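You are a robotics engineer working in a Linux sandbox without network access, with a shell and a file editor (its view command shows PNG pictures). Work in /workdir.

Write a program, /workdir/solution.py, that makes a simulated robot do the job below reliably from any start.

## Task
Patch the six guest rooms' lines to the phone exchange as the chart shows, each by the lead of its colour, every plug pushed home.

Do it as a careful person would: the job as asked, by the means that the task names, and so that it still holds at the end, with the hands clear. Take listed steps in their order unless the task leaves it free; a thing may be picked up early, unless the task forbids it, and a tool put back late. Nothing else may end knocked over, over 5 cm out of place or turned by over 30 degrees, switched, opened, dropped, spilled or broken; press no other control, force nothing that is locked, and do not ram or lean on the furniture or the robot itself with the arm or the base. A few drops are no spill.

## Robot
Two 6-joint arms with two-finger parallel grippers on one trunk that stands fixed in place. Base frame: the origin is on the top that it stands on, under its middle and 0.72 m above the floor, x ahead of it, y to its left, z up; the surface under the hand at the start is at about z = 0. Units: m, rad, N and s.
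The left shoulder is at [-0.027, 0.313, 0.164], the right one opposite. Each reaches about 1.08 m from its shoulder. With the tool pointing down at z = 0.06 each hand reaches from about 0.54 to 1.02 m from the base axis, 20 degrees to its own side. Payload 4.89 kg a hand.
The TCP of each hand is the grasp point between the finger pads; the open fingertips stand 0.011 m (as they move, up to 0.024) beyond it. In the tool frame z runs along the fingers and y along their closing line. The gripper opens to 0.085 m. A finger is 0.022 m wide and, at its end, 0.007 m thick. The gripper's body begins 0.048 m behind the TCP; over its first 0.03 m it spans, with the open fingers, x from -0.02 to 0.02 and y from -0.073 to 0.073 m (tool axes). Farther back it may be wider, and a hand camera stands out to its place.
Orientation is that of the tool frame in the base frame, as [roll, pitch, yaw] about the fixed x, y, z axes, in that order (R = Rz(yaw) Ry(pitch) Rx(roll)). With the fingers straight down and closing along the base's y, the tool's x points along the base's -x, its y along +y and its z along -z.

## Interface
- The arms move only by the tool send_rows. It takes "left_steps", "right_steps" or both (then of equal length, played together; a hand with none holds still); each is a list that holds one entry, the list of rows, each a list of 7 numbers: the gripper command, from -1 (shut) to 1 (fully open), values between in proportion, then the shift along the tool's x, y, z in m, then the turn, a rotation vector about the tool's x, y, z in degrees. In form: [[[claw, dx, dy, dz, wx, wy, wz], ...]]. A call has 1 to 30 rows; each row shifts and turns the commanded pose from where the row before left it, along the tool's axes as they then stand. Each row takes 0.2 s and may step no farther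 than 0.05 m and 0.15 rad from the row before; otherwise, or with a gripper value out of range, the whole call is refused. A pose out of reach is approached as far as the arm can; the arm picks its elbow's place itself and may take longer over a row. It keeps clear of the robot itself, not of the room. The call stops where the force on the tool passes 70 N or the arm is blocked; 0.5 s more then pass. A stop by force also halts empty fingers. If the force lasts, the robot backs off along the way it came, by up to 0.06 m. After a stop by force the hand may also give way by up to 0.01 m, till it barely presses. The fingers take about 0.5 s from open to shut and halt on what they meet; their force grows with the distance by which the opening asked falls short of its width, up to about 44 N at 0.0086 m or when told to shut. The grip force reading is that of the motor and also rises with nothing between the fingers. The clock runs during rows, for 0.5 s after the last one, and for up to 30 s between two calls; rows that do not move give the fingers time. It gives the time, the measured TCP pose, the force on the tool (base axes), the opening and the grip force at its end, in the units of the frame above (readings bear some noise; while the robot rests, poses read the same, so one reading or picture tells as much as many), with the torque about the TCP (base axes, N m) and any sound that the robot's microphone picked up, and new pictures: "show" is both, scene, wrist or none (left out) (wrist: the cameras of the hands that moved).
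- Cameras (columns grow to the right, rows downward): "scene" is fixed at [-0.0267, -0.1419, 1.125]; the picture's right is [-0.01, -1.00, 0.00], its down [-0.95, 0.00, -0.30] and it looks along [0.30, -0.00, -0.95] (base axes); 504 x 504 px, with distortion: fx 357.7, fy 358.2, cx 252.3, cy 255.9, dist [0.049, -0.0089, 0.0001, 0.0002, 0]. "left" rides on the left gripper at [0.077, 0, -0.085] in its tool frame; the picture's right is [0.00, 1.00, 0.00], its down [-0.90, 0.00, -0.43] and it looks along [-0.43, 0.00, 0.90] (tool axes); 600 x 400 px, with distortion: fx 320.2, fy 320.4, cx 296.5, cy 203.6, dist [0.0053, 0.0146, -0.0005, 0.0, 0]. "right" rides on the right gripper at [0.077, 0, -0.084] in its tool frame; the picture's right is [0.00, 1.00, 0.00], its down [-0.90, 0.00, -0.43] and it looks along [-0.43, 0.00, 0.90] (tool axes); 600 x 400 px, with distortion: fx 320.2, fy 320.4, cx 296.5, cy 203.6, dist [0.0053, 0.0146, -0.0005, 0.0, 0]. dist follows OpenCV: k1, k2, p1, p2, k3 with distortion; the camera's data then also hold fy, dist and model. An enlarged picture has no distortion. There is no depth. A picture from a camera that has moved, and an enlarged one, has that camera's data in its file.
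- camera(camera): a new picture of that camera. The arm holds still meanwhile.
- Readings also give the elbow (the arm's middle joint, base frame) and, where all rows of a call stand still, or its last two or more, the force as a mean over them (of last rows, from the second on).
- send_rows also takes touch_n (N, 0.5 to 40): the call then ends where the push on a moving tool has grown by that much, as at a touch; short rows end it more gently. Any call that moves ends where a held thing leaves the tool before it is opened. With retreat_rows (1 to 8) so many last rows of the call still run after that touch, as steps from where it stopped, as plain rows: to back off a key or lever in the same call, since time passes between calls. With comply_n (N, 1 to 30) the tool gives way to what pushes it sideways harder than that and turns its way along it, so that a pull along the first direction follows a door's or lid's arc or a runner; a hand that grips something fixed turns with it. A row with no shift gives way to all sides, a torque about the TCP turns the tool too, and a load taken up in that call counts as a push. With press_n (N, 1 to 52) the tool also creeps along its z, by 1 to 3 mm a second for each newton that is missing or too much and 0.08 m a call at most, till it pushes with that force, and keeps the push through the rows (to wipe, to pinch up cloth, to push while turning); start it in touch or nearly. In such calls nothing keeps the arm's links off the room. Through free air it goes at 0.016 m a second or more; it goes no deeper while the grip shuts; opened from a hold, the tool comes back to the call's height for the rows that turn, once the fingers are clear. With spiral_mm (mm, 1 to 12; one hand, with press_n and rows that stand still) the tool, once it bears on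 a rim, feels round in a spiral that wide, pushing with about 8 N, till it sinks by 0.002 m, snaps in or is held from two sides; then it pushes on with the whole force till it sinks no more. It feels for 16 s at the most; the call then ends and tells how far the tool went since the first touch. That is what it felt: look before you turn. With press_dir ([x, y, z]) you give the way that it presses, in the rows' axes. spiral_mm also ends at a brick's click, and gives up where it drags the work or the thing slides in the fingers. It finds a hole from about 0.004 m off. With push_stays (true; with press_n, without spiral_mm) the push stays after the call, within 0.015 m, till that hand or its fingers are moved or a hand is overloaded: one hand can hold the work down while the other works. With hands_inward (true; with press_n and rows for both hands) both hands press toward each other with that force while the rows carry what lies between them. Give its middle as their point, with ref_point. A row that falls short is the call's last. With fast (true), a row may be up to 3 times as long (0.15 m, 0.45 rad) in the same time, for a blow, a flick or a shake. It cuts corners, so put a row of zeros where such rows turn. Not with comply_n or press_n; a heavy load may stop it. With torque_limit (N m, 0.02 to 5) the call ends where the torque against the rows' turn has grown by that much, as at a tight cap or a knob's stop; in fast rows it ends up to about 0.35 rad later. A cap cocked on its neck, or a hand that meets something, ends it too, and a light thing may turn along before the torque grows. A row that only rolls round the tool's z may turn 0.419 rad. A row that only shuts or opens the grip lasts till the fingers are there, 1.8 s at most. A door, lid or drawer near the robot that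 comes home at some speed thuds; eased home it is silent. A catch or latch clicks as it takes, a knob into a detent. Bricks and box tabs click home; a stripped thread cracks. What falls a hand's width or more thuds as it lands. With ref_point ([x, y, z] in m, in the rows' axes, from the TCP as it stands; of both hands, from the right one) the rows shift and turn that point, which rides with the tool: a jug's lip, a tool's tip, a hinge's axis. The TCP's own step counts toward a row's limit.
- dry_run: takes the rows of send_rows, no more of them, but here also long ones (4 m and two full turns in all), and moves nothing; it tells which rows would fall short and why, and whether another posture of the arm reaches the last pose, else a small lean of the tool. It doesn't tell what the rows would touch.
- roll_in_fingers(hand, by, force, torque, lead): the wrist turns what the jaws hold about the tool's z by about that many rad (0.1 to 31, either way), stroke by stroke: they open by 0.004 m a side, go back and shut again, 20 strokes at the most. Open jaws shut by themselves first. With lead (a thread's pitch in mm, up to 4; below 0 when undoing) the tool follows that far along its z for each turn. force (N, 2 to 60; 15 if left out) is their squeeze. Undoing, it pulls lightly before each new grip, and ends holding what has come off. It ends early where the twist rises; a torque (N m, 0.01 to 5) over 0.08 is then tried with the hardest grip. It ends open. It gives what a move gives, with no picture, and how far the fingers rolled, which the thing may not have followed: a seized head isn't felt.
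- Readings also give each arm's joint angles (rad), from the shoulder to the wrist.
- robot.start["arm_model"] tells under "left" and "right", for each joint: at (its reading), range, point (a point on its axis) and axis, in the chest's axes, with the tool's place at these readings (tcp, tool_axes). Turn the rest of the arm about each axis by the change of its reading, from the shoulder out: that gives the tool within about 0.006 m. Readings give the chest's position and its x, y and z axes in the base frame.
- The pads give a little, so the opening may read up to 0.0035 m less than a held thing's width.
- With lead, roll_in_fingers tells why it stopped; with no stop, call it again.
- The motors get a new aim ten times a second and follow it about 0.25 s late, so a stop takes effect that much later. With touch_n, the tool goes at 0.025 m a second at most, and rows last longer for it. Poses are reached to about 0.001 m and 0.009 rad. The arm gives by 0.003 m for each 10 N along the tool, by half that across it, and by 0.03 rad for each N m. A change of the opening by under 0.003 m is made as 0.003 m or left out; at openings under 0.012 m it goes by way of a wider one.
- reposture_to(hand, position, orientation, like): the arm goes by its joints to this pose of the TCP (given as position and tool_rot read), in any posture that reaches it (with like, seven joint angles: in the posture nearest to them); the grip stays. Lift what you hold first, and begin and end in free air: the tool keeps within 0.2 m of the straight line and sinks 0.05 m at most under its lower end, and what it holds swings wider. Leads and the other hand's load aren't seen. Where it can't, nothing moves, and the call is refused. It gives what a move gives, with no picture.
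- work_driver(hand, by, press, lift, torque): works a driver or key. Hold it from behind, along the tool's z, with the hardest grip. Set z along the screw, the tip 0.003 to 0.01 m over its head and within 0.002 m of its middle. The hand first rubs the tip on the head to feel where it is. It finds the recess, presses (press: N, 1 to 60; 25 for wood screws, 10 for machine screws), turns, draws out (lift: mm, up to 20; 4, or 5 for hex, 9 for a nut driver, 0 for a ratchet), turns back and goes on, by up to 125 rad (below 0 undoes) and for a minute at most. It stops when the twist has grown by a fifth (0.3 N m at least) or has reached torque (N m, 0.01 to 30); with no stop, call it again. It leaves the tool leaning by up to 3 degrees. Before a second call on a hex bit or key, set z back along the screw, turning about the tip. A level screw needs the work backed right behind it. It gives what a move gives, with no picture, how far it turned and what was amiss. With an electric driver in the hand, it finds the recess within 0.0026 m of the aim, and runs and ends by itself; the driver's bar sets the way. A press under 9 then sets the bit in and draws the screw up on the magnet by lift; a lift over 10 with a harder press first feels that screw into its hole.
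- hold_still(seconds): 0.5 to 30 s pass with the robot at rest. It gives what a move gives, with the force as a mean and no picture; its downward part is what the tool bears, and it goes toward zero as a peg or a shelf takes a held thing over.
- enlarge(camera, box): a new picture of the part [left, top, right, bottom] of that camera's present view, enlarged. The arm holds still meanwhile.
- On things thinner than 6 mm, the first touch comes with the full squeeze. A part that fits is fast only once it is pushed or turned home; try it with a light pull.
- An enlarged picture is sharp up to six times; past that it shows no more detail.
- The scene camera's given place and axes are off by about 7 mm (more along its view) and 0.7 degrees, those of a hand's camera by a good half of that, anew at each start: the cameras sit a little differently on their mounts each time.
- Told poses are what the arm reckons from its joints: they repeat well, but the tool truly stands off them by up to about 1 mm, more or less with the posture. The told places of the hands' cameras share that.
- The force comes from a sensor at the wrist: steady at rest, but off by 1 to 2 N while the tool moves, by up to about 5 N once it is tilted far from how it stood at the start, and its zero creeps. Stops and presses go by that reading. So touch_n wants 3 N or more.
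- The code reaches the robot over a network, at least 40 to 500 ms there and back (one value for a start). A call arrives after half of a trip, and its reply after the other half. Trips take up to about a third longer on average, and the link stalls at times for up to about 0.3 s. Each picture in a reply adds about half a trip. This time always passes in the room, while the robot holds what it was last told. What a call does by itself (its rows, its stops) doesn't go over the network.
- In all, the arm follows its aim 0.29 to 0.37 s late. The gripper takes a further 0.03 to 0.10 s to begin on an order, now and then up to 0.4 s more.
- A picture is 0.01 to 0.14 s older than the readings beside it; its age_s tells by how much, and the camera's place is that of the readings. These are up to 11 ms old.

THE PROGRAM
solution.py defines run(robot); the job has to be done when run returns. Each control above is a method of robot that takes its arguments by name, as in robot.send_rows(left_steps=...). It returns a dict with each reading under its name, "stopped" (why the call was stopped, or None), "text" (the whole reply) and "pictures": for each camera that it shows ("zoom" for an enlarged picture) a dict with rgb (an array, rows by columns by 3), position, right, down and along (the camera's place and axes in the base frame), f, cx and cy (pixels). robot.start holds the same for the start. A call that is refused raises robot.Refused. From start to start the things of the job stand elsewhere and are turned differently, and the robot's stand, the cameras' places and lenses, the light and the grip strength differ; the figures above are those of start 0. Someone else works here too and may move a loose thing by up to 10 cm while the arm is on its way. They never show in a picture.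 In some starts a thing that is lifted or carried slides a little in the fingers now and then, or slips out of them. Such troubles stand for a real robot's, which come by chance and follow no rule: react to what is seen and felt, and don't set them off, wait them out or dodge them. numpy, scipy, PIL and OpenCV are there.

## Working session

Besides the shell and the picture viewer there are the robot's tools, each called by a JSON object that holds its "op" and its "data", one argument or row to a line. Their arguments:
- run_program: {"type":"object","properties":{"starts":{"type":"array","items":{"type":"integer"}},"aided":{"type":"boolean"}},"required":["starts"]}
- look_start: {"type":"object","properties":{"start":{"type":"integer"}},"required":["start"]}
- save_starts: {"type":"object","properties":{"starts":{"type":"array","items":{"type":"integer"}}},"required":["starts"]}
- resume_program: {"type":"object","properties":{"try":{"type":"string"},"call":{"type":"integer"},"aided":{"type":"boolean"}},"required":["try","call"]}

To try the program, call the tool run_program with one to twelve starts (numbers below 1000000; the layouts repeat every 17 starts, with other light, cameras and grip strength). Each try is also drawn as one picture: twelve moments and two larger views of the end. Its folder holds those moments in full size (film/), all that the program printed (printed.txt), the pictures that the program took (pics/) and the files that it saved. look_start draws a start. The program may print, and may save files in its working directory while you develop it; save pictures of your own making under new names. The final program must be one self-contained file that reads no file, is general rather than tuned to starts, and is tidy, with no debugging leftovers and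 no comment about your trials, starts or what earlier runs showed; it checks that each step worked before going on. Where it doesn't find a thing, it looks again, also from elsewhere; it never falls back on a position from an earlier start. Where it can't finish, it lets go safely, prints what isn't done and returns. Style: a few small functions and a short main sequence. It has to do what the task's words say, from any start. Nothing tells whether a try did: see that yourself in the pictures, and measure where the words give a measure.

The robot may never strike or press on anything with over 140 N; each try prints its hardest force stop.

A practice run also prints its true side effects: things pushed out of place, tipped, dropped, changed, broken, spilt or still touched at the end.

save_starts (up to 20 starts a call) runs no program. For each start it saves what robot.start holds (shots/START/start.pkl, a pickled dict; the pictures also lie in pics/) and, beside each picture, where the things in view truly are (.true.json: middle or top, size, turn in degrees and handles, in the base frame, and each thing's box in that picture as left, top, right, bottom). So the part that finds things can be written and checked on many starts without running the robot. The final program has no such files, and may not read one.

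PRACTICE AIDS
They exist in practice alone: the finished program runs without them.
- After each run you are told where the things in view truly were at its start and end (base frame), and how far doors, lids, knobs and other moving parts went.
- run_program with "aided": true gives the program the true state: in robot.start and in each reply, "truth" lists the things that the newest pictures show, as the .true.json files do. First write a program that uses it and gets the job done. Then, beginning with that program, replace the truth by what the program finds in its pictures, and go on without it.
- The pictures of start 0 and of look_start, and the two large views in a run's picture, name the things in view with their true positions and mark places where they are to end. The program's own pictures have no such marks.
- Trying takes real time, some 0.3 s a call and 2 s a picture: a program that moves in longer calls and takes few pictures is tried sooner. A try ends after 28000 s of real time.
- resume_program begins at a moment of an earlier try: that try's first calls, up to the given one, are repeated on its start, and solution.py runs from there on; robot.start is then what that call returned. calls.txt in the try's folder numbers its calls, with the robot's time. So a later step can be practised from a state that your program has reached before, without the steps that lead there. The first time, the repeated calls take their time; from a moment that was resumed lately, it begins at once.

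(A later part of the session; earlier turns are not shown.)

```bash
cd /workdir && cat src/e_leads.py src/f_desk.py
```

```text
# ---------------------------------------------------------------- seeing the leads

def block(xs, ys, zs):
    return grid(xs, ys, zs).reshape(-1, 3)


class Solid:
    """A convex obstacle."""

    def __init__(self, corners):
        self.planes = ConvexHull(corners).equations
        self.points = np.linspace(corners[:, None], corners[None], 12).reshape(-1, 3)

    def distance(self, points):
        return (points @ self.planes[:, :3].T + self.planes[:, 3]).max(-1)


def box_solid(box):
    return Solid(apply(box, block([0, BOX_DEPTH], [-BOX_SPACING / 2, BOX_SPACING / 2], [0, BOX_HEIGHT])))


def chart_solid(chart):
    sides = [-CHART_WIDTH / 2, CHART_WIDTH / 2]
    corners = [*apply(SHEET, block([0, CHART_LENGTH], sides, [0])), *block([0, CHART_DEPTH], sides, [0])]
    return Solid(apply(chart, corners))


def fill_hull(image, pixels, value):
    hull = cv2.convexHull(np.round(np.clip(pixels, -2e4, 2e4) * 16).astype(np.int32))
    return cv2.fillConvexPoly(image, hull, value, cv2.LINE_8, 4)


def ring(x, radius):
    angles = np.radians(np.arange(0, 360, 30))
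    return np.column_stack([np.full(12, x), radius * np.cos(angles), radius * np.sin(angles)])


# A plug's frame lies on its axis where the fingers hold it; x points to its nose.
NOSE_TIP, SHOULDER, PLUG_LEVEL = 27.5 * MM, 14.5 * MM, 7 * MM
BODY = np.vstack([block([-9.3, 14.5], [-7.5, 7.5], [-6, 6]), block([-8.3, 13.5], [-6.5, 6.5], [-7, 7])]) * MM
NOSE = block([14.5, 27.5], [-5.9, 5.9], [-4, 4]) * MM
BOOT = np.vstack([ring(-9, 4.2), ring(-20, 2.8)]) * MM
STUB = np.vstack([ring(-20, 1.8), ring(-28, 1.8)]) * MM

# Tints are log(red / green) and log(green / blue), less those of the table.
COLOURS = list(INKS)
WHITE, CARTON, BARE, HIDDEN = COLOURS.index("white"), 6, 7, 8
TINTS = [(0.8, -0.08), (0.02, 0.7), (-0.65, 0.28), (-0.45, -0.7), (0.33, -0.78), (-0.1, -0.2),
         (0.15, 0.31), (0, 0), (0.05, 0.12), (-0.42, -0.32)]


def tints(rgb):
    return -np.diff(np.log(rgb + 10), axis=-1)


class Sight:
    """A view in which each pixel is labelled as a lead's colour, carton, bare or hidden."""

    def __init__(self, view, table_tint, solids, level=0.0):
        self.view, self.level = view, level
        self.scale = view.focal[0] / (view.frame[2, 3] - level)
        rgb = cv2.GaussianBlur(view.rgb, (0, 0), 0.8)
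        nearest = cdist((tints(rgb) - table_tint).reshape(-1, 2), TINTS).argmin(1)
        labels = np.minimum(nearest, BARE).reshape(rgb.shape[:2]).astype(np.uint8)
        for solid in solids:
            ahead = solid.points[apply(inv(view.frame), solid.points)[:, 2] > 0.02]
            if len(ahead):
                fill_hull(labels, view.project(ahead), HIDDEN)
        labels[labels == WHITE] = BARE
        plain = (labels == BARE) & ~ndimage.binary_dilation(labels < WHITE, iterations=3)
        labels[plain & (self.whiteness(rgb, plain) > 0.2)] = WHITE
        cartons = cv2.morphologyEx(np.uint8(labels == CARTON), cv2.MORPH_OPEN, self.disc(0.02))
        labels[labels == CARTON] = BARE
        for outline in cv2.findContours(cartons, cv2.RETR_EXTERNAL, cv2.CHAIN_APPROX_SIMPLE)[0]:
            labels[(fill_hull(0 * cartons, outline[:, 0], 1) > 0) & (labels >= WHITE)] = CARTON
        self.labels = labels
        self.plugs = [plug for colour in range(len(COLOURS)) for plug in self.find_plugs(colour)]

    def disc(self, width):
        return cv2.getStructuringElement(cv2.MORPH_ELLIPSE, (int(width * self.scale) | 1,) * 2)

    def whiteness(self, rgb, plain):
        """How much brighter and less tan each pixel is than the plain pixels around it."""
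        value = np.log(rgb + 10) @ np.float32([-0.6, 0, 1])
        step = max(1, int(2.5 * MM * self.scale))
        nearest = ndimage.distance_transform_edt(~plain[::step, ::step], return_indices=True)[1]
        around = ndimage.median_filter(value[::step, ::step][tuple(nearest)], 25, mode="nearest")
        return value - cv2.resize(around, value.shape[::-1])

    def label_at(self, points):
        pixels = np.clip(np.round(self.view.project(points)), 0, self.view.size - 1).astype(int)
        return self.labels[pixels[..., 1], pixels[..., 0]]

    def fit_plug(self, colour, spot):
        """The plug outline that best covers the colour near a spot: score and frame."""
        cell, half, room = 0.6 * MM, 62, 20
        steps = np.arange(-half - room, half + room + 1) * cell
        area = spot + grid(steps, steps, [0])[:, :, 0]
        labels = np.where(self.view.shows(area), self.label_at(area), HIDDEN)
        evidence = np.float32(np.where(labels == colour, 1, np.where(labels <= WHITE, 0, -1)))
        evidence[labels == HIDDEN] = -0.3

        def match(yaw):
            frame = pose(spot, yaw)
            body, boot, stub, nose = [
                fill_hull(np.zeros((2 * half + 1,) * 2, np.uint8), half + (self.view.at_height(
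                    self.view.project(apply(frame, part)), spot[2]) - spot)[:, 1::-1] / cell, 1)
                for part in (BODY, BOOT, STUB, NOSE)]
            inside = body | boot | stub
            halo = (cv2.dilate(body | boot, np.ones((11, 11))) > inside) * np.where(nose, colour != WHITE, 1)
            template = np.float32(inside / inside.sum() - halo / halo.sum()) / 2
            score, at = peak(cv2.matchTemplate(evidence, template, cv2.TM_CCORR))
            return score, yaw, shift(*(at - room) * cell) @ frame

        best = max(map(match, np.arange(0, 360, 15)), key=lambda item: item[0])
        best = max(map(match, best[1] + np.arange(-10, 11, 2)), key=lambda item: item[0])
        return best[0], best[2]

    def find_plugs(self, colour):
        """The plugs of a colour that lie in full view."""
        cover = cv2.GaussianBlur(np.float32(self.labels == colour), (0, 0), 4 * MM * self.scale)
        blobs, count = ndimage.label(cover > 0.55)
        found = []
        for row, column in ndimage.maximum_position(cover, blobs, range(1, count + 1)):
            score, frame = self.fit_plug(colour, self.view.at_height((column, row), self.level + PLUG_LEVEL))
            if score > 0.55 and self.view.shows(apply(frame, [*NOSE, *BODY, *STUB])).all():
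                found.append(Plug(colour, frame, score, self))
        return [plug for plug in found
                if not any(other.score > plug.score and apart(plug.frame, other.frame) < 0.012 for other in found)]

    def breaks(self, colour):
        """How often a lead passes under another one."""
        mask = np.uint8(self.labels == colour)
        pieces, count = ndimage.label(mask, np.ones((3, 3)))
        long = [max(mask[area].shape) > 0.02 * self.scale for area in ndimage.find_objects(pieces)]
        joined = cv2.dilate(np.uint8([False, *long])[pieces], self.disc(0.016))
        return sum(long) - ndimage.label(joined)[1]


@dataclass(eq=False)
class Plug:
    colour: int
    frame: np.ndarray
    score: float = 1.0
    sight: Sight = None


# ---------------------------------------------------------------- moving about the desk

TRAVEL_LEVEL, LANE, BASE_RADIUS = 0.085, -0.06, 0.215
LOOKING_GAP = 60 * MM


def hand_outline(gap):
    """Points on the fingers, gripper, wrist and camera, in the hand's frame."""
    inner = gap / 2 / MM
    heights, depths, widths = np.transpose([
        (-2.5, 11, inner + 7), (20, 11, inner + 8), (35, 12, inner + 14), (44, 19, inner + 31), (55, 20, inner + 33),
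        (88, 25, 68), (105, 38, 68), (120, 40, 45), (190, 42, 42), (210, 55, 55), (330, 60, 60)])
    points = [block([-105, -80, -55], [-25, 0, 25], [85, 110, 135])]
    for z in [*np.arange(-2.5, 110, 6), *np.arange(120, 331, 30)]:
        ys = np.linspace(inner if z < 70 else 0, np.interp(z, heights, widths), 3)
        points.append(block(np.linspace(-1, 1, 4) * np.interp(z, heights, depths), [*ys, *-ys], [z]))
    return np.vstack(points) * MM


def clearance(points, solids):
    return min((solid.distance(points).min() for solid in solids), default=1.0)


def round_base(arm, corners):
    """Places along the corners, pushed out where the wrist would come too near its own base."""
    places = [corners[0]]
    for start, end in zip(corners, corners[1:]):
        places += list(np.linspace(start, end, int(np.linalg.norm((end - start)[:2]) / 0.07) + 2)[1:])
    for place in places[1:-1]:
        away = apply(frame_of(place), WRIST)[:2] - arm.base
        place[:2] += away * max(0, BASE_RADIUS / np.linalg.norm(away) - 1)
    return places


class Desk:
    """The two arms, of which one works at a time, and what stands on the desk."""

    def __init__(self, robot):
        self.arms = [Arm(robot, side) for side in ("left", "right")]
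        self.working = set(self.arms)
        self.middle, self.solids = shift(0.3), []
        self.last_seen, self.tried = {}, []

    def nearest_first(self, point):
        return sorted(self.arms, key=lambda arm: -arm.sign * apply(inv(self.middle), point)[1])

    def in_lane(self, place, level):
        """The place drawn back to the lane in front of the boxes."""
        x, y, _ = apply(inv(self.middle), place[:3])
        return np.array([*apply(self.middle, (min(x, LANE), y, 0))[:2], level, *place[3:]])

    def route(self, arm, goal, then=(), carrying=False):
        """Places that lead the hand clear of everything to the goal, or None."""
        first, last = (at_level(place, max(place[2], TRAVEL_LEVEL)) for place in (arm.aim, goal))
        low = min(first[2], last[2])
        ways = [[self.in_lane(first, low), self.in_lane(last, low)], [at_level(first, low), at_level(last, low)], []]
        outline = hand_outline(arm.gap)
        for way in ways if carrying else ways[::-1]:
            places = [*round_base(arm, [first, *way, last]), goal]
            room = [clearance(apply(frame_of(place), outline), self.solids) for place in places]
            if min(room) >= min(0.012, room[0], room[-1]) - 2 * MM and arm.can_reach(*places, *then):
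                return places
        return None

    def travel(self, arm, goal):
        places = self.route(arm, goal)
        return places is not None and arm.go(*places)

    def park(self, arm):
        rest = np.array([0.27, arm.sign * 0.15, 0.6, 0, 0, 0])
        if self.travel(arm, rest) or self.travel(arm, rest + [0.08, arm.sign * 0.15, -0.1, 0, 0, 0]):
            self.working.discard(arm)

    def use(self, arm):
        """Make room for an arm by parking the other one."""
        for other in self.working - {arm}:
            self.park(other)
        self.working.add(arm)

    def survey(self, point, size=0.15, level=0.0):
        """A look from above at the desk within `size` of a point, or None if no camera gets there."""
        for arm, (yaw, pitch) in itertools.product(self.nearest_first(point), ((0, 0), (0, 20), (0, 40), (-90, 0), (90, 0))):
            self.use(arm)
            arm.gap = LOOKING_GAP
            place = arm.viewpoint((*point[:2], level), 0.38, yaw, pitch, 15)
            if clearance(apply(frame_of(place), hand_outline(arm.gap)), self.solids) > 0.02 and self.travel(arm, place):
                arm.robot.tag = 'survey'  # DEV
                view = arm.look(apply(pose((*point[:2], level), yaw), [(-size, 0, 0), (size, 0, 0)]))
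                if arm.table_tint is None:
                    around = grid(*[np.linspace(-0.08, 0.08, 40)] * 2, [0])[:, :, 0] + point
                    arm.table_tint = np.median(tints(sample(view.rgb, view.project(around))), (0, 1))
                return self.see(arm, view, level)
        return None

    def see(self, arm, view, level):
        sight = Sight(view, arm.table_tint, self.solids[2:] if level else self.solids, level)
        seated = view.project([Jack(box, number).frame(arm)[:3, 3] for box in (GUESTS, EXCHANGE) for number in range(6)])
        sight.plugs = [plug for plug in sight.plugs
                       if np.linalg.norm(seated - view.project(plug.frame[:3, 3]), axis=1).min() > 6 * MM * sight.scale]
        self.last_seen.update({plug.colour: plug.frame[:3, 3] for plug in sight.plugs})
        return sight

    def failures(self, grasp):
        return sum(apart(grasp.frame, earlier.frame) < 0.01 for earlier in self.tried if earlier.plug.colour == grasp.plug.colour)


# ---------------------------------------------------------------- getting to know the desk

def raise_arms(desk):
    for arm in sorted(desk.arms, key=lambda arm: arm.sign * arm.aim[1]):
        arm.go(at_level(arm.aim, max(arm.aim[2], 0.33)), (0.36, arm.sign * 0.36, 0.5, 0, 0, 0))


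def locate_boxes(desk):
    """Find the boxes from above, looking again until they are in the middle of the picture."""
    arm = desk.arms[0]
    for y in (0, 0.15, -0.12):
        middle = shift(0.3, y)
        for _ in range(3):
            arm.go(arm.viewpoint(apply(middle, (0.04, 0, BOX_HEIGHT)), 0.40, slant=15))
            guess, (score, middle) = middle, find_boxes(arm.look())
            print('boxes', round(score, 2), middle[:2, 3], yaw_of(middle))  # DEV
            if score > 0.45 and apart(guess, middle) < 0.03:
                desk.middle = middle
                boxes = [middle @ shift(y=side * BOX_SPACING / 2) for side in (1, -1)]
                desk.solids = [box_solid(box) for box in boxes]
                return boxes
    raise Trouble("the jack boxes were not found")


def calibrate(desk, arm, boxes):
    """Look at the jacks from several sides to learn the camera's mount and the boxes' frames."""
    sightings, arm.boxes = [], boxes
    for which in (GUESTS, EXCHANGE)[::arm.sign]:
        for yaw, pitch, distance in ((0, -20, 0.24), (-35, -15, 0.2), (0, 0, 0.2), (35, -15, 0.2)):
            row = apply(arm.boxes[which], block([0], [-0.125, 0.125], [0.01, 0.06]))
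            if any(desk.travel(arm, arm.viewpoint(row.mean(0), distance, yaw, lean, 28)) for lean in (pitch, 0)):
                view = arm.look(row)
                sightings.append((view, which, find_jacks(view, arm.boxes[which], which, 0.02)))
                arm.mount, arm.boxes, _ = adjust(sightings, boxes)
    sightings = [(view, which, find_jacks(view, arm.boxes[which], which, 3 * MM)) for view, which, _ in sightings]
    arm.mount, arm.boxes, misfit = adjust(sightings, boxes)
    print('calibrated', arm.side, [len(s[2]) for s in sightings], round(misfit, 2), [b[:3, 3] for b in arm.boxes])  # DEV
    if sum(len(jacks) for _, _, jacks in sightings) < 12 or misfit > 1.5:
        raise Trouble(f"the {arm.side} camera did not make out the jacks")
    desk.solids[:2] = map(box_solid, arm.boxes)


def study_chart(desk, arm):
    """Read the chart, looking again until it is in the middle of the picture and clear."""
    for y in (0, 0.1, -0.1):
        chart = desk.middle @ shift(0.18, y)
        for _ in range(3):
            arm.gap = FULL_GAP
            centre = apply(chart @ SHEET, (0.15, 0, 0))
            any(desk.travel(arm, arm.viewpoint(centre, 0.40, 0, pitch, 19)) for pitch in (-30, -20, -10))
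            view = arm.look()
            guess, (score, chart) = chart, find_chart(view, desk.middle)
            plan = read_chart(view, chart)
            print('chart', round(score, 2), chart[:2, 3], yaw_of(chart), plan)  # DEV
            if plan and score > 0.62:
                desk.solids[2:] = [chart_solid(chart)]
                return {COLOURS.index(colour): jacks for colour, jacks in plan.items()}
    raise Trouble("the chart could not be read")


def order_leads(desk):
    """Look over both sides of the desk; the leads' colours, side by side and uppermost first."""
    breaks = np.zeros(len(COLOURS))
    for x, y in ((0.14, -0.37), (-0.08, -0.37), (0.14, 0.37), (-0.08, 0.37)):
        sight = desk.survey(apply(desk.middle, (x, y, 0)))
        breaks += [sight.breaks(colour) if sight else 0 for colour in range(len(COLOURS))]
    sides = {colour: apply(inv(desk.middle), point)[1] for colour, point in desk.last_seen.items()}
    print('breaks', dict(zip(COLOURS, breaks.tolist())))  # DEV
    return sorted(range(len(COLOURS)), key=lambda colour: (sides.get(colour, -1) < 0, breaks[colour], abs(sides.get(colour, 1))))
```

```bash
cd /workdir && cat src/g_work.py src/dev_log.py devlib.py sh.py lg.sh t11.py
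```

```text
# ---------------------------------------------------------------- taking a plug

# Two ways to hold a plug so that it can go into a jack, as the hand's frame in the plug's.
UPRIGHT = np.eye(4)
REVERSED = pose((-3 * MM, 0, 0), pitch=7) @ pose(yaw=180)
HOVER = shift(z=0.08)
PLUG_GAPS = 14.2 * MM, 16.2 * MM
SEARCH_SPOTS = [(x, y, 0) for x in (-0.28, -0.08, 0.12, 0.3) for y in (-0.6, -0.37, -0.12, 0.12, 0.37, 0.6)]


@dataclass(frozen=True)
class Jack:
    box: int
    number: int

    def frame(self, arm, depth=NOSE_TIP - SHOULDER):
        """The frame of a plug whose nose is so deep in this jack."""
        return arm.boxes[self.box] @ shift(*JACKS[self.number]) @ shift(depth - NOSE_TIP)

    def approach(self, arm, grip):
        """The places by which a hand comes down in front of this jack."""
        return [arm.place_for(shift(z=z) @ self.frame(arm, -4 * MM) @ grip) for z in (TRAVEL_LEVEL - 0.03, 0)]

    def __str__(self):
        return f"room 11{self.number + 1}" if self.box == GUESTS else f"exchange {'ABCDEF'[self.number]}"


@dataclass
class Grasp:
    cost: float
    plug: Plug
    frame: np.ndarray
    grip: np.ndarray
    gap: float


def grasps(desk, plug, wanted):
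    """The ways in which a hand fits around a plug; those with the wanted grip cost least."""
    others = [other for other in plug.sight.plugs if other is not plug] if plug.sight else []
    neighbours = [Solid(apply(other.frame, [*NOSE, *BODY, *BOOT])) for other in others]
    leaning = [pose(pitch=pitch) @ pose(yaw=yaw) for yaw in (0, 180) for pitch in (0, 12, -12, 25, -25, 38, -38)]
    for gap in (30 * MM, 24 * MM, 19 * MM):
        outline = hand_outline(gap)
        beside = block(np.arange(-13, 14, 2), [*range(-22, -9, 2), *range(10, 23, 2)], [0]) * MM
        clutter = np.mean(plug.sight.label_at(apply(plug.frame, beside)) <= WHITE) if plug.sight else 0
        for grip, roll in itertools.product([wanted, *leaning], (0, 10, -10, 20, -20, 30, -30)):
            tilted = plug.frame @ pose(roll=roll)
            lowest = apply(tilted @ grip, outline)[:, 2].min() - plug.frame[2, 3] + PLUG_LEVEL
            raised = shift(z=max(0, 2 * MM - lowest) / tilted[2, 2]) @ grip
            points = apply(tilted @ raised, outline)
            if raised[2, 3] > 9 * MM or clearance(points, desk.solids) < 3 * MM or meets_carton(plug.sight, points):
                continue
            squeeze = max(0, 3 - clearance(points, neighbours) / MM)
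            tilt = abs(roll) + np.degrees(np.arccos(grip[2, 2])) * (grip is not wanted)
            cost = (2 * (grip is not wanted) + tilt / 20 + (grip[1, 1] < 0) / 2 + (30 - gap / MM) / 30
                    + squeeze / 3 + 2 * clutter + 6 * max(0, 0.85 - plug.score))
            yield Grasp(cost, plug, tilted @ raised, raised, gap)


def meets_carton(sight, points):
    """Whether a low point stands where both the foot and the top of a carton show."""
    if sight is None:
        return False
    low = points[points[:, 2] < 0.066] * [1, 1, 0]
    return np.any((sight.label_at(low + [0, 0, 0.012]) == CARTON) & (sight.label_at(low + [0, 0, 0.05]) == CARTON))


def choose(desk, arm, options):
    """The cheapest grasp that the arm reaches, with the route to the place above it."""
    tried = []
    for grasp in sorted(options, key=lambda grasp: grasp.cost):
        wrist = apply(grasp.frame, WRIST)
        if np.linalg.norm(wrist[:2] - arm.base) < 0.2 or any(np.allclose(grasp.frame, frame, atol=0.01) for frame in tried):
            continue
        tried.append(grasp.frame)
        arm.gap, place = grasp.gap, arm.place_for(grasp.frame)
        places = desk.route(arm, place_of(grasp.frame @ HOVER, place[3]), then=[place])
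        if places is not None:
            return grasp, places
        if len(tried) == 25:
            break
    raise Trouble("no hand fits around the plug")


def hover_over(desk, arm, plugs, wanted):
    """Bring the hand above the handiest plug, looking again until the grasp is settled."""
    options = [grasp for plug in plugs for grasp in grasps(desk, plug, wanted)]
    for grasp in options:
        grasp.cost += desk.failures(grasp) - 8 * abs(apply(inv(desk.middle), grasp.plug.frame[:3, 3])[1])
    grasp, places = choose(desk, arm, options)
    for _ in range(3):
        if not arm.go(*places):
            raise Trouble("the hand did not get above the plug")
        aimed = grasp.plug
        if aimed.sight is None:
            return grasp
        arm.robot.tag = 'hover'  # DEV
        sight = desk.see(arm, arm.look(apply(aimed.frame, block([-0.045, 0.045], [-0.08, 0.08], [0]))), aimed.sight.level)
        near = [plug for plug in sight.plugs if plug.colour == aimed.colour and apart(plug.frame, aimed.frame) < 0.015]
        if not near:
            raise Trouble("the plug is no longer there")
        options = list(grasps(desk, near[0], wanted))
        for option in options:
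            option.cost += desk.failures(option)
        before, (grasp, places) = grasp, choose(desk, arm, options)
        print('  grasp', arm.side, round(grasp.cost, 2), 'score', round(grasp.plug.score, 2), place_of(grasp.frame), grasp.gap, arm.robot.error(grasp.plug))  # DEV
        if np.allclose(grasp.frame, before.frame, atol=0.25):
            break
    arm.go(*places)
    return grasp


def holds_plug(arm):
    return PLUG_GAPS[0] < arm.read("finger_gap") < PLUG_GAPS[1]


def take(desk, arm, grasp):
    """Go down, shut the fingers on the plug and lift it."""
    above, place = arm.aim.copy(), place_of(grasp.frame, arm.aim[3])
    desk.tried.append(grasp)
    down = arm.go(place, step=5 * MM, touch_n=8)
    if down:
        arm.set_gap(0)
    print('  took', down, arm.read("finger_gap"), arm.read("gripper_force"))  # DEV
    if down and holds_plug(arm):
        arm.go(above, step=0.02)
        return
    arm.set_gap(grasp.gap)
    arm.go(above, step=0.02)
    raise Trouble("the fingers did not shut on the plug alone")


def loose_plugs(desk, colour):
    """Look for a lead's loose plugs: where it was last seen, then farther and farther from there."""
    last = desk.last_seen.get(colour, desk.middle[:3, 3])
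    spots = sorted(apply(desk.middle, SEARCH_SPOTS), key=lambda spot: np.linalg.norm(spot - last))
    for spot in [last, *spots[:8]]:
        sight = desk.survey(spot)
        plugs = [plug for plug in sight.plugs if plug.colour == colour] if sight else []
        if plugs:
            return plugs
    raise Trouble("no loose plug was found")


# ---------------------------------------------------------------- plugging in

def carry(desk, arm, goal, then=()):
    places = desk.route(arm, goal, then, carrying=True)
    if places is not None and not (arm.go(*places, step=0.025) and holds_plug(arm)):
        raise Trouble("the plug did not arrive in the fingers")
    return places is not None


def rest_on_box(desk, arm, colour, grip, jack):
    """Lay the plug flat on a box near its jack, so that either hand can take it anew."""
    y = apply(inv(desk.middle), jack.frame(arm)[:3, 3])[1]
    for inward in (0, 0.04, 0.08, 0.12, 0.16, 0.2):
        spot = desk.middle @ shift(0.05, np.sign(y) * (min(abs(y), 0.18) - inward), BOX_HEIGHT + PLUG_LEVEL)
        above, down = (arm.place_for(shift(z=z) @ spot @ grip) for z in (0.02, 0))
        if carry(desk, arm, above, [down]):
            arm.go(down, step=3 * MM, touch_n=5)
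            let_go(arm, 0.04)
            return Plug(colour, spot)
    raise Trouble("no box top is in reach")


def let_go(arm, rise):
    arm.set_gap(24 * MM)
    arm.go(place_of(frame_of(arm.aim) @ shift(z=rise), arm.aim[3]), step=0.02)


def see_grip(arm, colour, grip):
    arm.robot.tag = 'held'  # DEV
    arm.look(apply(arm.frame @ inv(grip), [(-0.034, 0, 0), (0.04, 0, 0)]))
    arm.robot.note(grip=grip, colour=colour)  # DEV
    return grip


def push(arm, jack, grip, offset, depth):
    """Aim the nose so deep into the jack; how deep it got and how hard it is pushed."""
    goal = jack.frame(arm, depth) @ shift(0, *offset) @ grip
    arm.move(place_of(goal, arm.aim[3]), step=2 * MM)
    reached = (inv(jack.frame(arm, 0)) @ arm.frame @ inv(grip))[0, 3]
    force = -arm.read("ft_force") @ jack.frame(arm)[:3, 0]
    print(f'    push {np.array(offset) / MM} {depth / MM:.1f} -> {reached / MM:.1f}', arm.read("ft_force"), arm.heard)  # DEV
    return reached, force


def push_home(arm, jack, grip):
    """Feel for the jack, then push harder and harder until the plug snaps in."""
    for offset in np.array([(0, 0), (0, 2), (0, -2), (1.5, 0), (-1.5, 0)]) * MM:
        arm.heard = ""
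        _, idle = push(arm, jack, grip, offset, -3 * MM)
        reached, force = push(arm, jack, grip, offset, 6 * MM)
        if force - idle < 12:
            for depth in (20 * MM, 24 * MM, 28 * MM):
                reached, force = push(arm, jack, grip, offset, depth)
                if "snap" in arm.heard:
                    push(arm, jack, grip, offset, reached)
                    return True
                if reached < 4 * MM:
                    break
        push(arm, jack, grip, offset, -3 * MM)
    return False


def plug_in(desk, arm, colour, grip, jack):
    """Take the held plug to its jack and push it home; tells whether this grip allowed that."""
    above, front = jack.approach(arm, grip)
    room = clearance(apply(jack.frame(arm) @ grip, hand_outline(15 * MM)), desk.solids)
    if room < 0 or grip[2, 2] < 0.95 or not carry(desk, arm, above, [front]):
        return False
    grip = see_grip(arm, colour, grip)
    above, front = jack.approach(arm, grip)
    if arm.go(above, front, step=5 * MM, touch_n=8) and push_home(arm, jack, grip):
        let_go(arm, 0.06)
        return True
    arm.go(above, step=0.01)
    return False


def hand_for(desk, jack):
    """An arm and a grip with which a plug can be put into this jack."""
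    for grip, arm in itertools.product((UPRIGHT, REVERSED), sorted(desk.arms, key=lambda arm: arm not in desk.working)):
        desk.use(arm)
        above, front = jack.approach(arm, grip)
        if desk.route(arm, above, [front]) is not None:
            return arm, grip
    raise Trouble("no hand reaches the jack")


def connect(desk, colour, jack):
    """Put a loose plug of this colour into the jack."""
    plugs = loose_plugs(desk, colour)
    arm, grip = next(iter(desk.working)), UPRIGHT
    for _ in range(3):
        grasp = hover_over(desk, arm, plugs, grip)
        take(desk, arm, grasp)
        if plug_in(desk, arm, colour, grasp.grip, jack):
            return
        plugs = [rest_on_box(desk, arm, colour, grasp.grip, jack)]
        arm, grip = hand_for(desk, jack)
    raise Trouble("the plug would not go in")


def set_down(desk):
    """Lower whatever a hand still holds until it rests, and let go."""
    for arm in desk.arms:
        if arm.gap == 0:
            if arm.read("finger_gap") > 1 * MM:
                arm.go(at_level(arm.aim, 0.01), step=5 * MM, touch_n=5)
            let_go(arm, 0.06)


def run(robot):
    robot = Tap(robot)  # DEV
    desk = Desk(robot)
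    robot.desk = desk  # DEV
    left, right = desk.arms
    raise_arms(desk)
    calibrate(desk, left, locate_boxes(desk))
    plan = study_chart(desk, left)
    desk.use(right)
    calibrate(desk, right, left.boxes)
    todo = [(colour, Jack(box, plan[colour][box])) for colour in order_leads(desk)
            for box in (GUESTS, EXCHANGE)[::desk.nearest_first(desk.last_seen.get(colour, (0, 0, 0)))[0].sign]]
    for _ in range(2):
        for colour, jack in list(todo):
            for _ in range(2):
                try:
                    print(f'{COLOURS[colour]} -> {jack}  call {robot.n} t {robot.state["time"]}')  # DEV
                    connect(desk, colour, jack)
                    todo.remove((colour, jack))
                    break
                except Trouble as trouble:
                    print(f"TROUBLE {COLOURS[colour]} lead to {jack}: {trouble}")
                    set_down(desk)
    desk.survey(apply(desk.middle, (-0.03, 0, 0)), 0.17)
    for arm in list(desk.working):
        desk.park(arm)
    print('LEFT', todo)


import pickle, time, builtins
_out = open('out.txt', 'w')
np.set_printoptions(precision=4, suppress=True, linewidth=200)
def print(*a, **k):
    builtins.print(*a, **k, file=_out, flush=True)
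class Tap:
    """Dev wrapper: logs calls and pictures."""
    def __init__(s, robot):
        s.r = robot; s.start = robot.start; s.Refused = robot.Refused; s.n = 0; s.tag = ''; s.state = {k: v for k, v in robot.start.items() if k not in ('pictures', 'text')}
        s.f = open('log.pkl', 'wb'); s.truth = robot.start.get('truth'); s.desk = None; s.dry = open('dry.txt', 'w')
    def note(s, **k):
        pickle.dump(dict(n=s.n, tag=s.tag, **k), s.f); s.f.flush()
    def error(s, plug):
        T = [pose(t['centre'], t['yaw']+90) @ shift(-.004) for t in s.truth or [] if COLOURS[plug.colour]+' phone' in t['name'] and 'yaw' in t]
        if not T: return ''
        d = inv(min(T, key=lambda F: apart(F, plug.frame))) @ plug.frame
        return 'err ' + str(np.r_[d[:3, 3]*1e3, yaw_of(d)].round(1))
    def __getattr__(s, name):
        fn = getattr(s.r, name)
        def call(**k):
            o = fn(**k); s.n += 1
            if 'time' in o: s.state = {a: v for a, v in o.items() if a not in ('pictures', 'text', 'truth')}
            if name in ('camera', 'enlarge'):
                p = dict(list(o['pictures'].values())[0]); s.truth = o.get('truth')
                p['rgb'] = cv2.imencode('.png', p['rgb'])[1]; x = {}
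                if s.desk:
                    a = s.desk.arms[k['camera'] == 'right']
                    x = dict(mount=a.mount, boxes=a.boxes, tint=a.table_tint, hand=a.frame, solids=[(q.planes, q.points.astype(np.float32)) for q in s.desk.solids])
                s.note(pic=p, side=k['camera'], state=s.state, truth=o.get('truth'), **x); s.tag = ''
            elif name == 'dry_run':
                if 'fall short' in o['text']: builtins.print(s.n, o['text'][:230], file=s.dry, flush=True)
            else:
                if o['stopped'] or 'out of reach' in o['text']:
                    print('   !!', s.n, [l[:200] for l in o['text'].split('\n') if 'stopped' in l or 'out of reach' in l])
                for l in o['text'].split('\n'):
                    if 'heard' in l and l.strip() != 'heard: snap': print('   !!', s.n, l)
            return o
        return call
import glob,pickle,sys,time,re
for f in sorted(glob.glob('/workdir/src/[a-z]_*.py')): exec(compile(open(f).read(),f,'exec'))
from mont import mont
np.set_printoptions(precision=2,suppress=True,linewidth=220)
def load(run,tags=None):
    out=[]
    with open((run if '/' in run else 'runs/'+run)+'/log.pkl','rb') as f:
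        while True:
            try: l=pickle.load(f)
            except EOFError: break
            if 'pic' in l:
                if tags and not l['tag'].startswith(tags): continue
                l['pic']['rgb']=cv2.imdecode(l['pic']['rgb'],1)
            out.append(l)
    return out
def pics(run,tags=None): return [l for l in load(run,tags) if 'pic' in l]
def show(L,out='v/a.png',cols=5,w=390): mont([l['pic']['rgb'] for l in L],out,cols,w,w*2//3,[f"{l['n']} {l['side']} {l['tag']}" for l in L])
PAL=np.array([(255,0,0),(255,220,0),(0,200,0),(0,80,255),(170,0,220),(255,255,255),(160,90,20),(70,70,70),(0,0,0)],np.uint8)
def draw_plug(im,v,F,col=(0,255,255)):
    for part in (BODY,NOSE,BOOT):
        cv2.polylines(im,[cv2.convexHull(np.round(v.project(apply(F,part))*16).astype(np.int32))],True,col,1,cv2.LINE_AA,4)
def sight_of(l):
    sol=[]
    for pl,pt in l['solids']:
        q=Solid.__new__(Solid); q.planes,q.points=pl,pt; sol.append(q)
    return Sight(View(l['pic'],l['mount']),l['tint'],sol)
def annotated(l):
    if l['tag'] not in('survey','hover') or l['tint'] is None: return [l['pic']['rgb']]
    S=sight_of(l); im=S.view.rgb.astype(np.uint8)
    for p in S.plugs:
        draw_plug(im,S.view,p.frame); cv2.putText(im,f'{COLOURS[p.colour][0]}{p.score:.2f}',tuple(S.view.project(p.frame[:3,3]).astype(int)+15),0,.6,(0,255,255),2)
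    return [im,PAL[S.labels]]
from devlib import *
# usage: sh.py cols,w[,L] run:n,n,n-m ...
o=sys.argv[1].split(','); ims=[]; lab=[]
for a in sys.argv[2:]:
    r,ns=a.split(':'); r=glob.glob(f"runs/{int(r.split('_')[0]):03d}_start{r.split('_')[1]}")[0]
    R=[(int(x.split('-')[0]),int(x.split('-')[-1])) for x in ns.split(',')]
    for l in pics(r):
        if any(x<=l['n']<=y for x,y in R):
            q=annotated(l)[:2 if len(o)>2 else 1]; ims+=q; lab+=[f"{r[5:]} {l['n']} {l['tag']} {l['side']}"]*len(q)
mont(ims,'v/a.png',int(o[0]),int(o[1]),int(o[1])*2//3,lab); print(len(ims))
grep -v "^    push\|^boxes\|^fits" runs/$1/out.txt | sed 's/the force on the tool changed by as much.*/touch/; s/(the readings are.*//; s/  */ /g' | cut -c1-130
from devlib import *
ims=[];lab=[]
for r in ('011_start0','011_start3','011_start11'):
    A=load(r,'held')
    for l,n in zip(A,A[1:]):
        if 'pic' in l:
            v=View(l['pic'],l['mount']); im=(255*(v.rgb/255)**.6).astype(np.uint8); F=l['hand']@inv(n['grip'])
            for p in v.project(apply(F,[*NOSE[NOSE[:,2]>0],*block([-.0093,.0145],[-.0075,.0075],[.007]),*block([-.0093],[-.0075,.0075],[-.007])])): cv2.circle(im,tuple(p.round().astype(int)),1,(0,255,255),-1)
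            ims.append(im[:,200:400]); lab.append(f"{r[9:]} {l['n']} {l['state'][l['side']+'_finger_gap']}")
print(len(ims))
mont(ims,'v/a.png',9,200,396,lab)
```

```bash
cd /workdir && ls runs runs/011_start0 runs/011_start0/film && cat mont.py && sh lg.sh 011_start0 | head -120
```

```text
runs:
002_start0
003_start0
004_start0
005_start0
006_start0
007_start103
007_start105
007_start108
007_start113
008_start102
008_start106
008_start107
008_start109
008_start110
008_start113
008_start114
008_start116
008_start118
009_start11
010_start11
011_start0
011_start11
011_start3
012_start0
013_start11
014_start11

runs/011_start0:
calls.txt
dry.txt
film
film.png
log.pkl
out.txt
pics
printed.txt
solution.py

runs/011_start0/film:
00_0s.png
01_37s.png
02_63s.png
03_103s.png
04_147s.png
05_217s.png
06_275s.png
07_386s.png
08_538s.png
09_702s.png
10_783s.png
11_877s.png
import sys
from PIL import Image, ImageDraw
def mont(files,out,cols=3,w=600,h=400,labels=None):
    n=len(files); M=Image.new('RGB',(w*min(cols,n),h*((n+cols-1)//cols)))
    for i,f in enumerate(files):
        im=Image.open(f).convert('RGB') if isinstance(f,str) else Image.fromarray(f)
        s=min(w/im.width,h/im.height); im=im.resize((int(im.width*s),int(im.height*s)),Image.LANCZOS)
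        lab=labels[i] if labels else (f.split('/')[-1] if isinstance(f,str) else str(i))
        ImageDraw.Draw(im).text((2,2),lab,fill=(0,255,255))
        M.paste(im,(w*(i%cols),h*(i//cols)))
    M.save(out)
if __name__=='__main__':
    c,w,h=map(int,sys.argv[2].split(','))
    mont(sys.argv[3:],sys.argv[1],c,w,h)
calibrated left [6, 6, 6, 6, 6, 6, 6, 6] 0.34 [array([ 0.3043, -0.0326, -0.0003]), array([ 0.3043, -0.2665, -0.0001])]
calibrated right [6, 6, 6, 6, 6, 6, 6, 6] 0.3 [array([ 0.3043, -0.0329, 0.0001]), array([ 0.3044, -0.2669, -0. ])]
breaks {'red': 1.0, 'yellow': 0.0, 'green': 3.0, 'blue': 0.0, 'purple': 0.0, 'white': 0.0}
purple -> room 116 call 81 t 106.2
 grasp left 0.59 score 0.79 [0.3017 0.1429 0.007 7. 0. 0. ] 0.03 
 took True 0.0147 43.5
purple -> exchange D call 102 t 142.7
 grasp left 0.2 score 0.92 [ 0.2517 0.0601 0.007 53. 0. 0. ] 0.024 
 took True 0.0147 43.8
blue -> room 114 call 123 t 179.3
 grasp left 0.0 score 0.87 [ 0.4661 0.2607 0.007 30. 0. 0. ] 0.03 err [-1.4 0.4 0. -0. ]
 took True 0.0147 43.9
blue -> exchange C call 144 t 219.9
 grasp left 0.0 score 0.92 [ 0.3696 0.1806 0.007 49. 0. 0. ] 0.03 err [-0.8 0.3 0. 0. ]
 took True 0.0147 43.6
yellow -> room 112 call 165 t 259.3
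 grasp left 0.0 score 0.88 [ 0.3116 0.3324 0.007 17. 0. 0. ] 0.03 err [-1.7 0.2 0. -1. ]
 took True 0.0152 44.5
yellow -> exchange A call 186 t 297.6
 grasp left 0.0 score 0.93 [ 0.2438 0.2102 0.007 56. 0. 0. ] 0.03 err [-0.2 1.1 0. -0. ]
 took True 0.0147 43.5
white -> exchange F call 207 t 335.4
 grasp right 0.0 score 0.95 [ 0.3107 -0.6367 0.007 -26. 0. 0. ] 0.03 err [ 0.1 0.7 -0. -0. ]
 !! 218 ["stopped in row 16 (right hand): touch
 took False 0.0299 0.0
TROUBLE white lead to exchange F: the fingers did not shut on the plug alone
white -> exchange F call 220 t 361.1
 grasp right 0.0 score 0.93 [ 0.3346 -0.6117 0.007 -32. 0. 0. ] 0.03 err [-0.1 0.1 0. -0. ]
 !! 229 ["stopped in row 17 (right hand): touch
 took False 0.0299 0.2
TROUBLE white lead to exchange F: the fingers did not shut on the plug alone
white -> room 115 call 231 t 378.7
 grasp right 1.0 score 0.94 [ 0.3109 -0.6369 0.007 -26. 0. 0. ] 0.03 err [ 0.3 0.6 0. -0. ]
 !! 240 ["stopped in row 16 (right hand): touch
 took False 0.0304 0.0
TROUBLE white lead to room 115: the fingers did not shut on the plug alone
white -> room 115 call 242 t 396.1
 grasp right 1.1 score 0.95 [ 0.3346 -0.612 0.007 -32. 0. 0. ] 0.03 err [ 0.1 -0.1 0. -0. ]
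 !! 251 ["stopped in row 17 (right hand): touch
 took False 0.0304 0.4
TROUBLE white lead to room 115: the fingers did not shut on the plug alone
red -> exchange B call 253 t 413.5
 grasp right 0.0 score 0.9 [ 0.4839 -0.4889 0.007 -4. 0. 0. ] 0.03 err [-1.1 -0.3 0. -0. ]
 !! 262 ["stopped in row 16 (right hand): touch
 took False 0.0304 0.3
TROUBLE red lead to exchange B: the fingers did not shut on the plug alone
red -> exchange B call 264 t 431.4
 grasp right 0.0 score 0.9 [ 0.4864 -0.4551 0.007 -4. 0. 0. ] 0.03 err [-0.5 -0.4 0. -0. ]
 !! 273 ["stopped in row 16 (right hand): touch
 took False 0.0304 0.4
TROUBLE red lead to exchange B: the fingers did not shut on the plug alone
red -> room 111 call 275 t 449.2
 grasp right 1.0 score 0.91 [ 0.484 -0.4891 0.007 -4. 0. 0. ] 0.03 err [-0.9 -0.4 0. -0. ]
 !! 284 ["stopped in row 16 (right hand): touch
 took False 0.0304 0.0
TROUBLE red lead to room 111: the fingers did not shut on the plug alone
red -> room 111 call 286 t 467.2
 grasp right 1.0 score 0.91 [ 0.4864 -0.4552 0.007 -4. 0. 0. ] 0.03 err [-0.6 -0.5 0. -0. ]
 !! 295 ["stopped in row 17 (right hand): touch
 took False 0.0304 0.1
TROUBLE red lead to room 111: the fingers did not shut on the plug alone
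green -> exchange E call 297 t 484.6
 grasp right 0.23 score 0.88 [ 0.3517 -0.4569 0.007 22. 0. 0. ] 0.03 err [-0.7 -0. 0. -1. ]
 took True 0.0152 44.1
green -> room 113 call 319 t 520.3
 grasp right 1.98 score 0.73 [ 0.3439 -0.41 0.0119 0. 0. 20. ] 0.03 err [-1.1 -0.2 -0. -0. ]
 took True 0.0029 40.2
TROUBLE green lead to room 113: the fingers did not shut on the plug alone
green -> room 113 call 331 t 539.9
 grasp right 3.18 score 0.74 [ 0.3441 -0.4049 0.01 2. 0. 20. ] 0.019 err [-0.9 0.3 0. 1. ]
 took True 0.0161 43.1
 !! 366 ["stopped in row 7 (right hand): touch
 took True 0.0 34.7
TROUBLE green lead to room 113: the fingers did not shut on the plug alone
white -> exchange F call 375 t 615.1
 grasp right 2.0 score 0.94 [ 0.3113 -0.6366 0.007 -32. 0. 0. ] 0.03 err [-0.4 0.1 0. -0. ]
 took True 0.0147 44.0
 !! 407 ["stopped in row 17 (left hand): touch
 took False 0.0297 0.3
TROUBLE white lead to exchange F: the fingers did not shut on the plug alone
white -> exchange F call 409 t 667.4
 grasp right 0.0 score 0.93 [ 0.3173 -0.5438 0.007 -64. 0. 0. ] 0.03 err [-0.5 0.3 0. 0. ]
 took True 0.0147 43.6
 !! 431 ["stopped in row 5 (right hand): touch
 took True 0.0152 43.4
white -> room 115 call 458 t 746.6
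TROUBLE white lead to room 115: the plug is no longer there
white -> room 115 call 468 t 765.6
TROUBLE white lead to room 115: the plug is no longer there
red -> exchange B call 480 t 777.8
 grasp right 5.25 score 0.83 [ 0.2563 -0.344 0.015 56.9384 23.399 -21.8802] 0.024 err [ 0.3 2.3 -10. 10. ]
 !! 516 ["stopped in row 17 (right hand): touch
 took False 0.0235 0.1
TROUBLE red lead to exchange B: the fingers did not shut on the plug alone
red -> exchange B call 518 t 806.0
TROUBLE red lead to exchange B: no hand fits around the plug
red -> room 111 call 536 t 809.8
TROUBLE red lead to room 111: no hand fits around the plug
red -> room 111 call 554 t 817.1
TROUBLE red lead to room 111: no hand fits around the plug
green -> room 113 call 572 t 824.9
TROUBLE green lead to room 113: the plug is no longer there
green -> room 113 call 599 t 842.8
TROUBLE green lead to room 113: the plug is no longer there
LEFT [(5, Jack(box=0, number=4)), (0, Jack(box=1, number=1)), (0, Jack(box=0, number=0)), (2, Jack(box=0, number=2))]
```

View /workdir/start0/pics/000_scene.png

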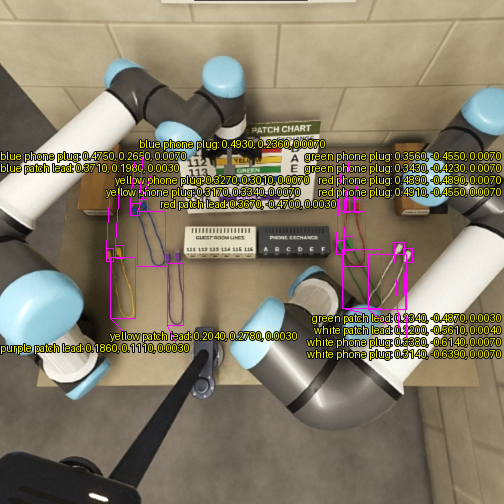

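View /workdir/runs/011_start0/film.png

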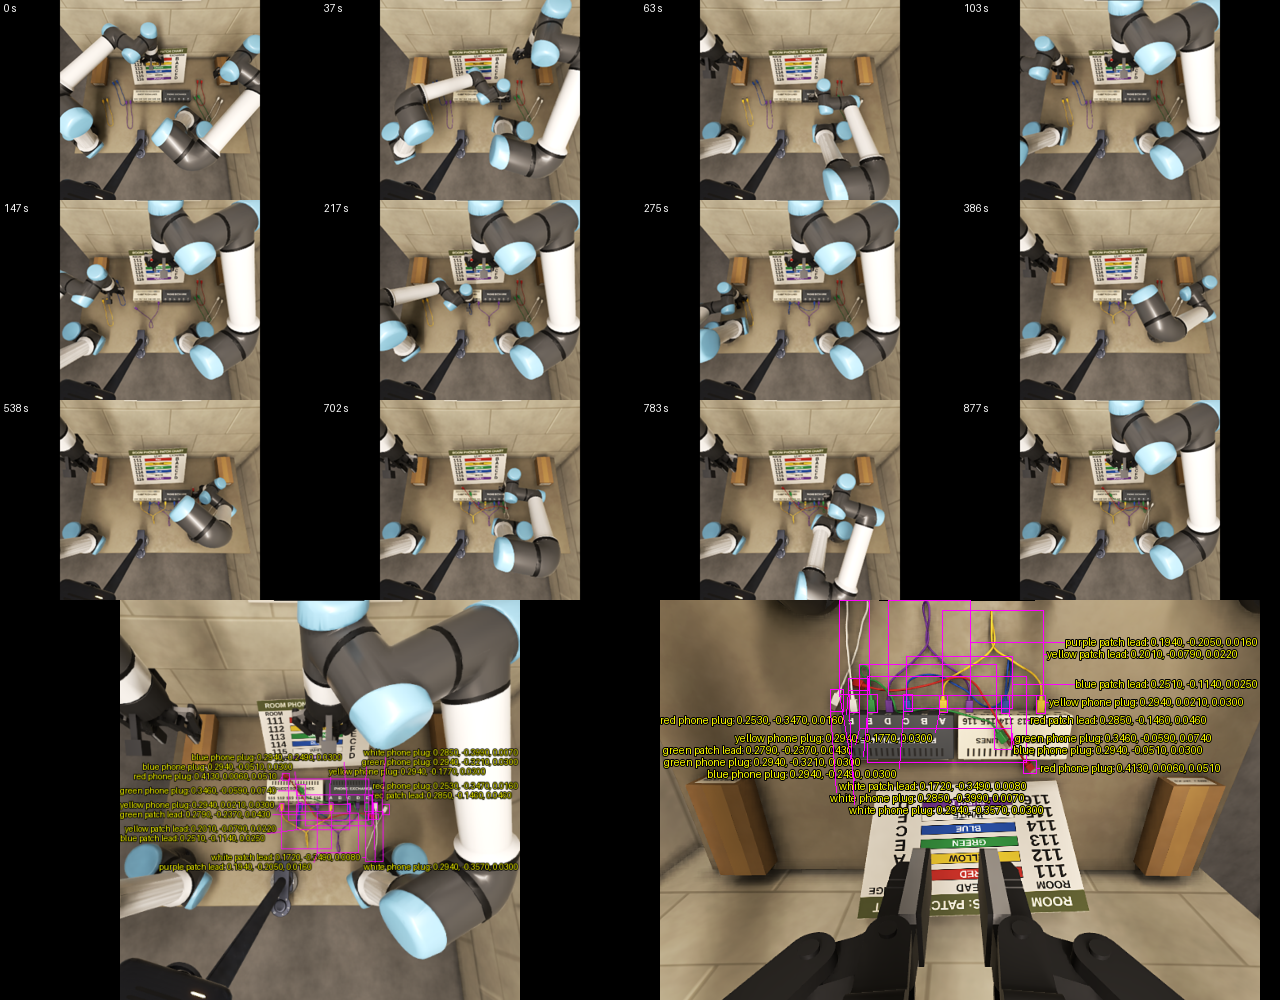

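```bash
cd /workdir && cat runs/011_start0/printed.txt | tail -30 | cut -c1-400; python3 sh.py 4,450 11_0:60-210
```

```text
25
```

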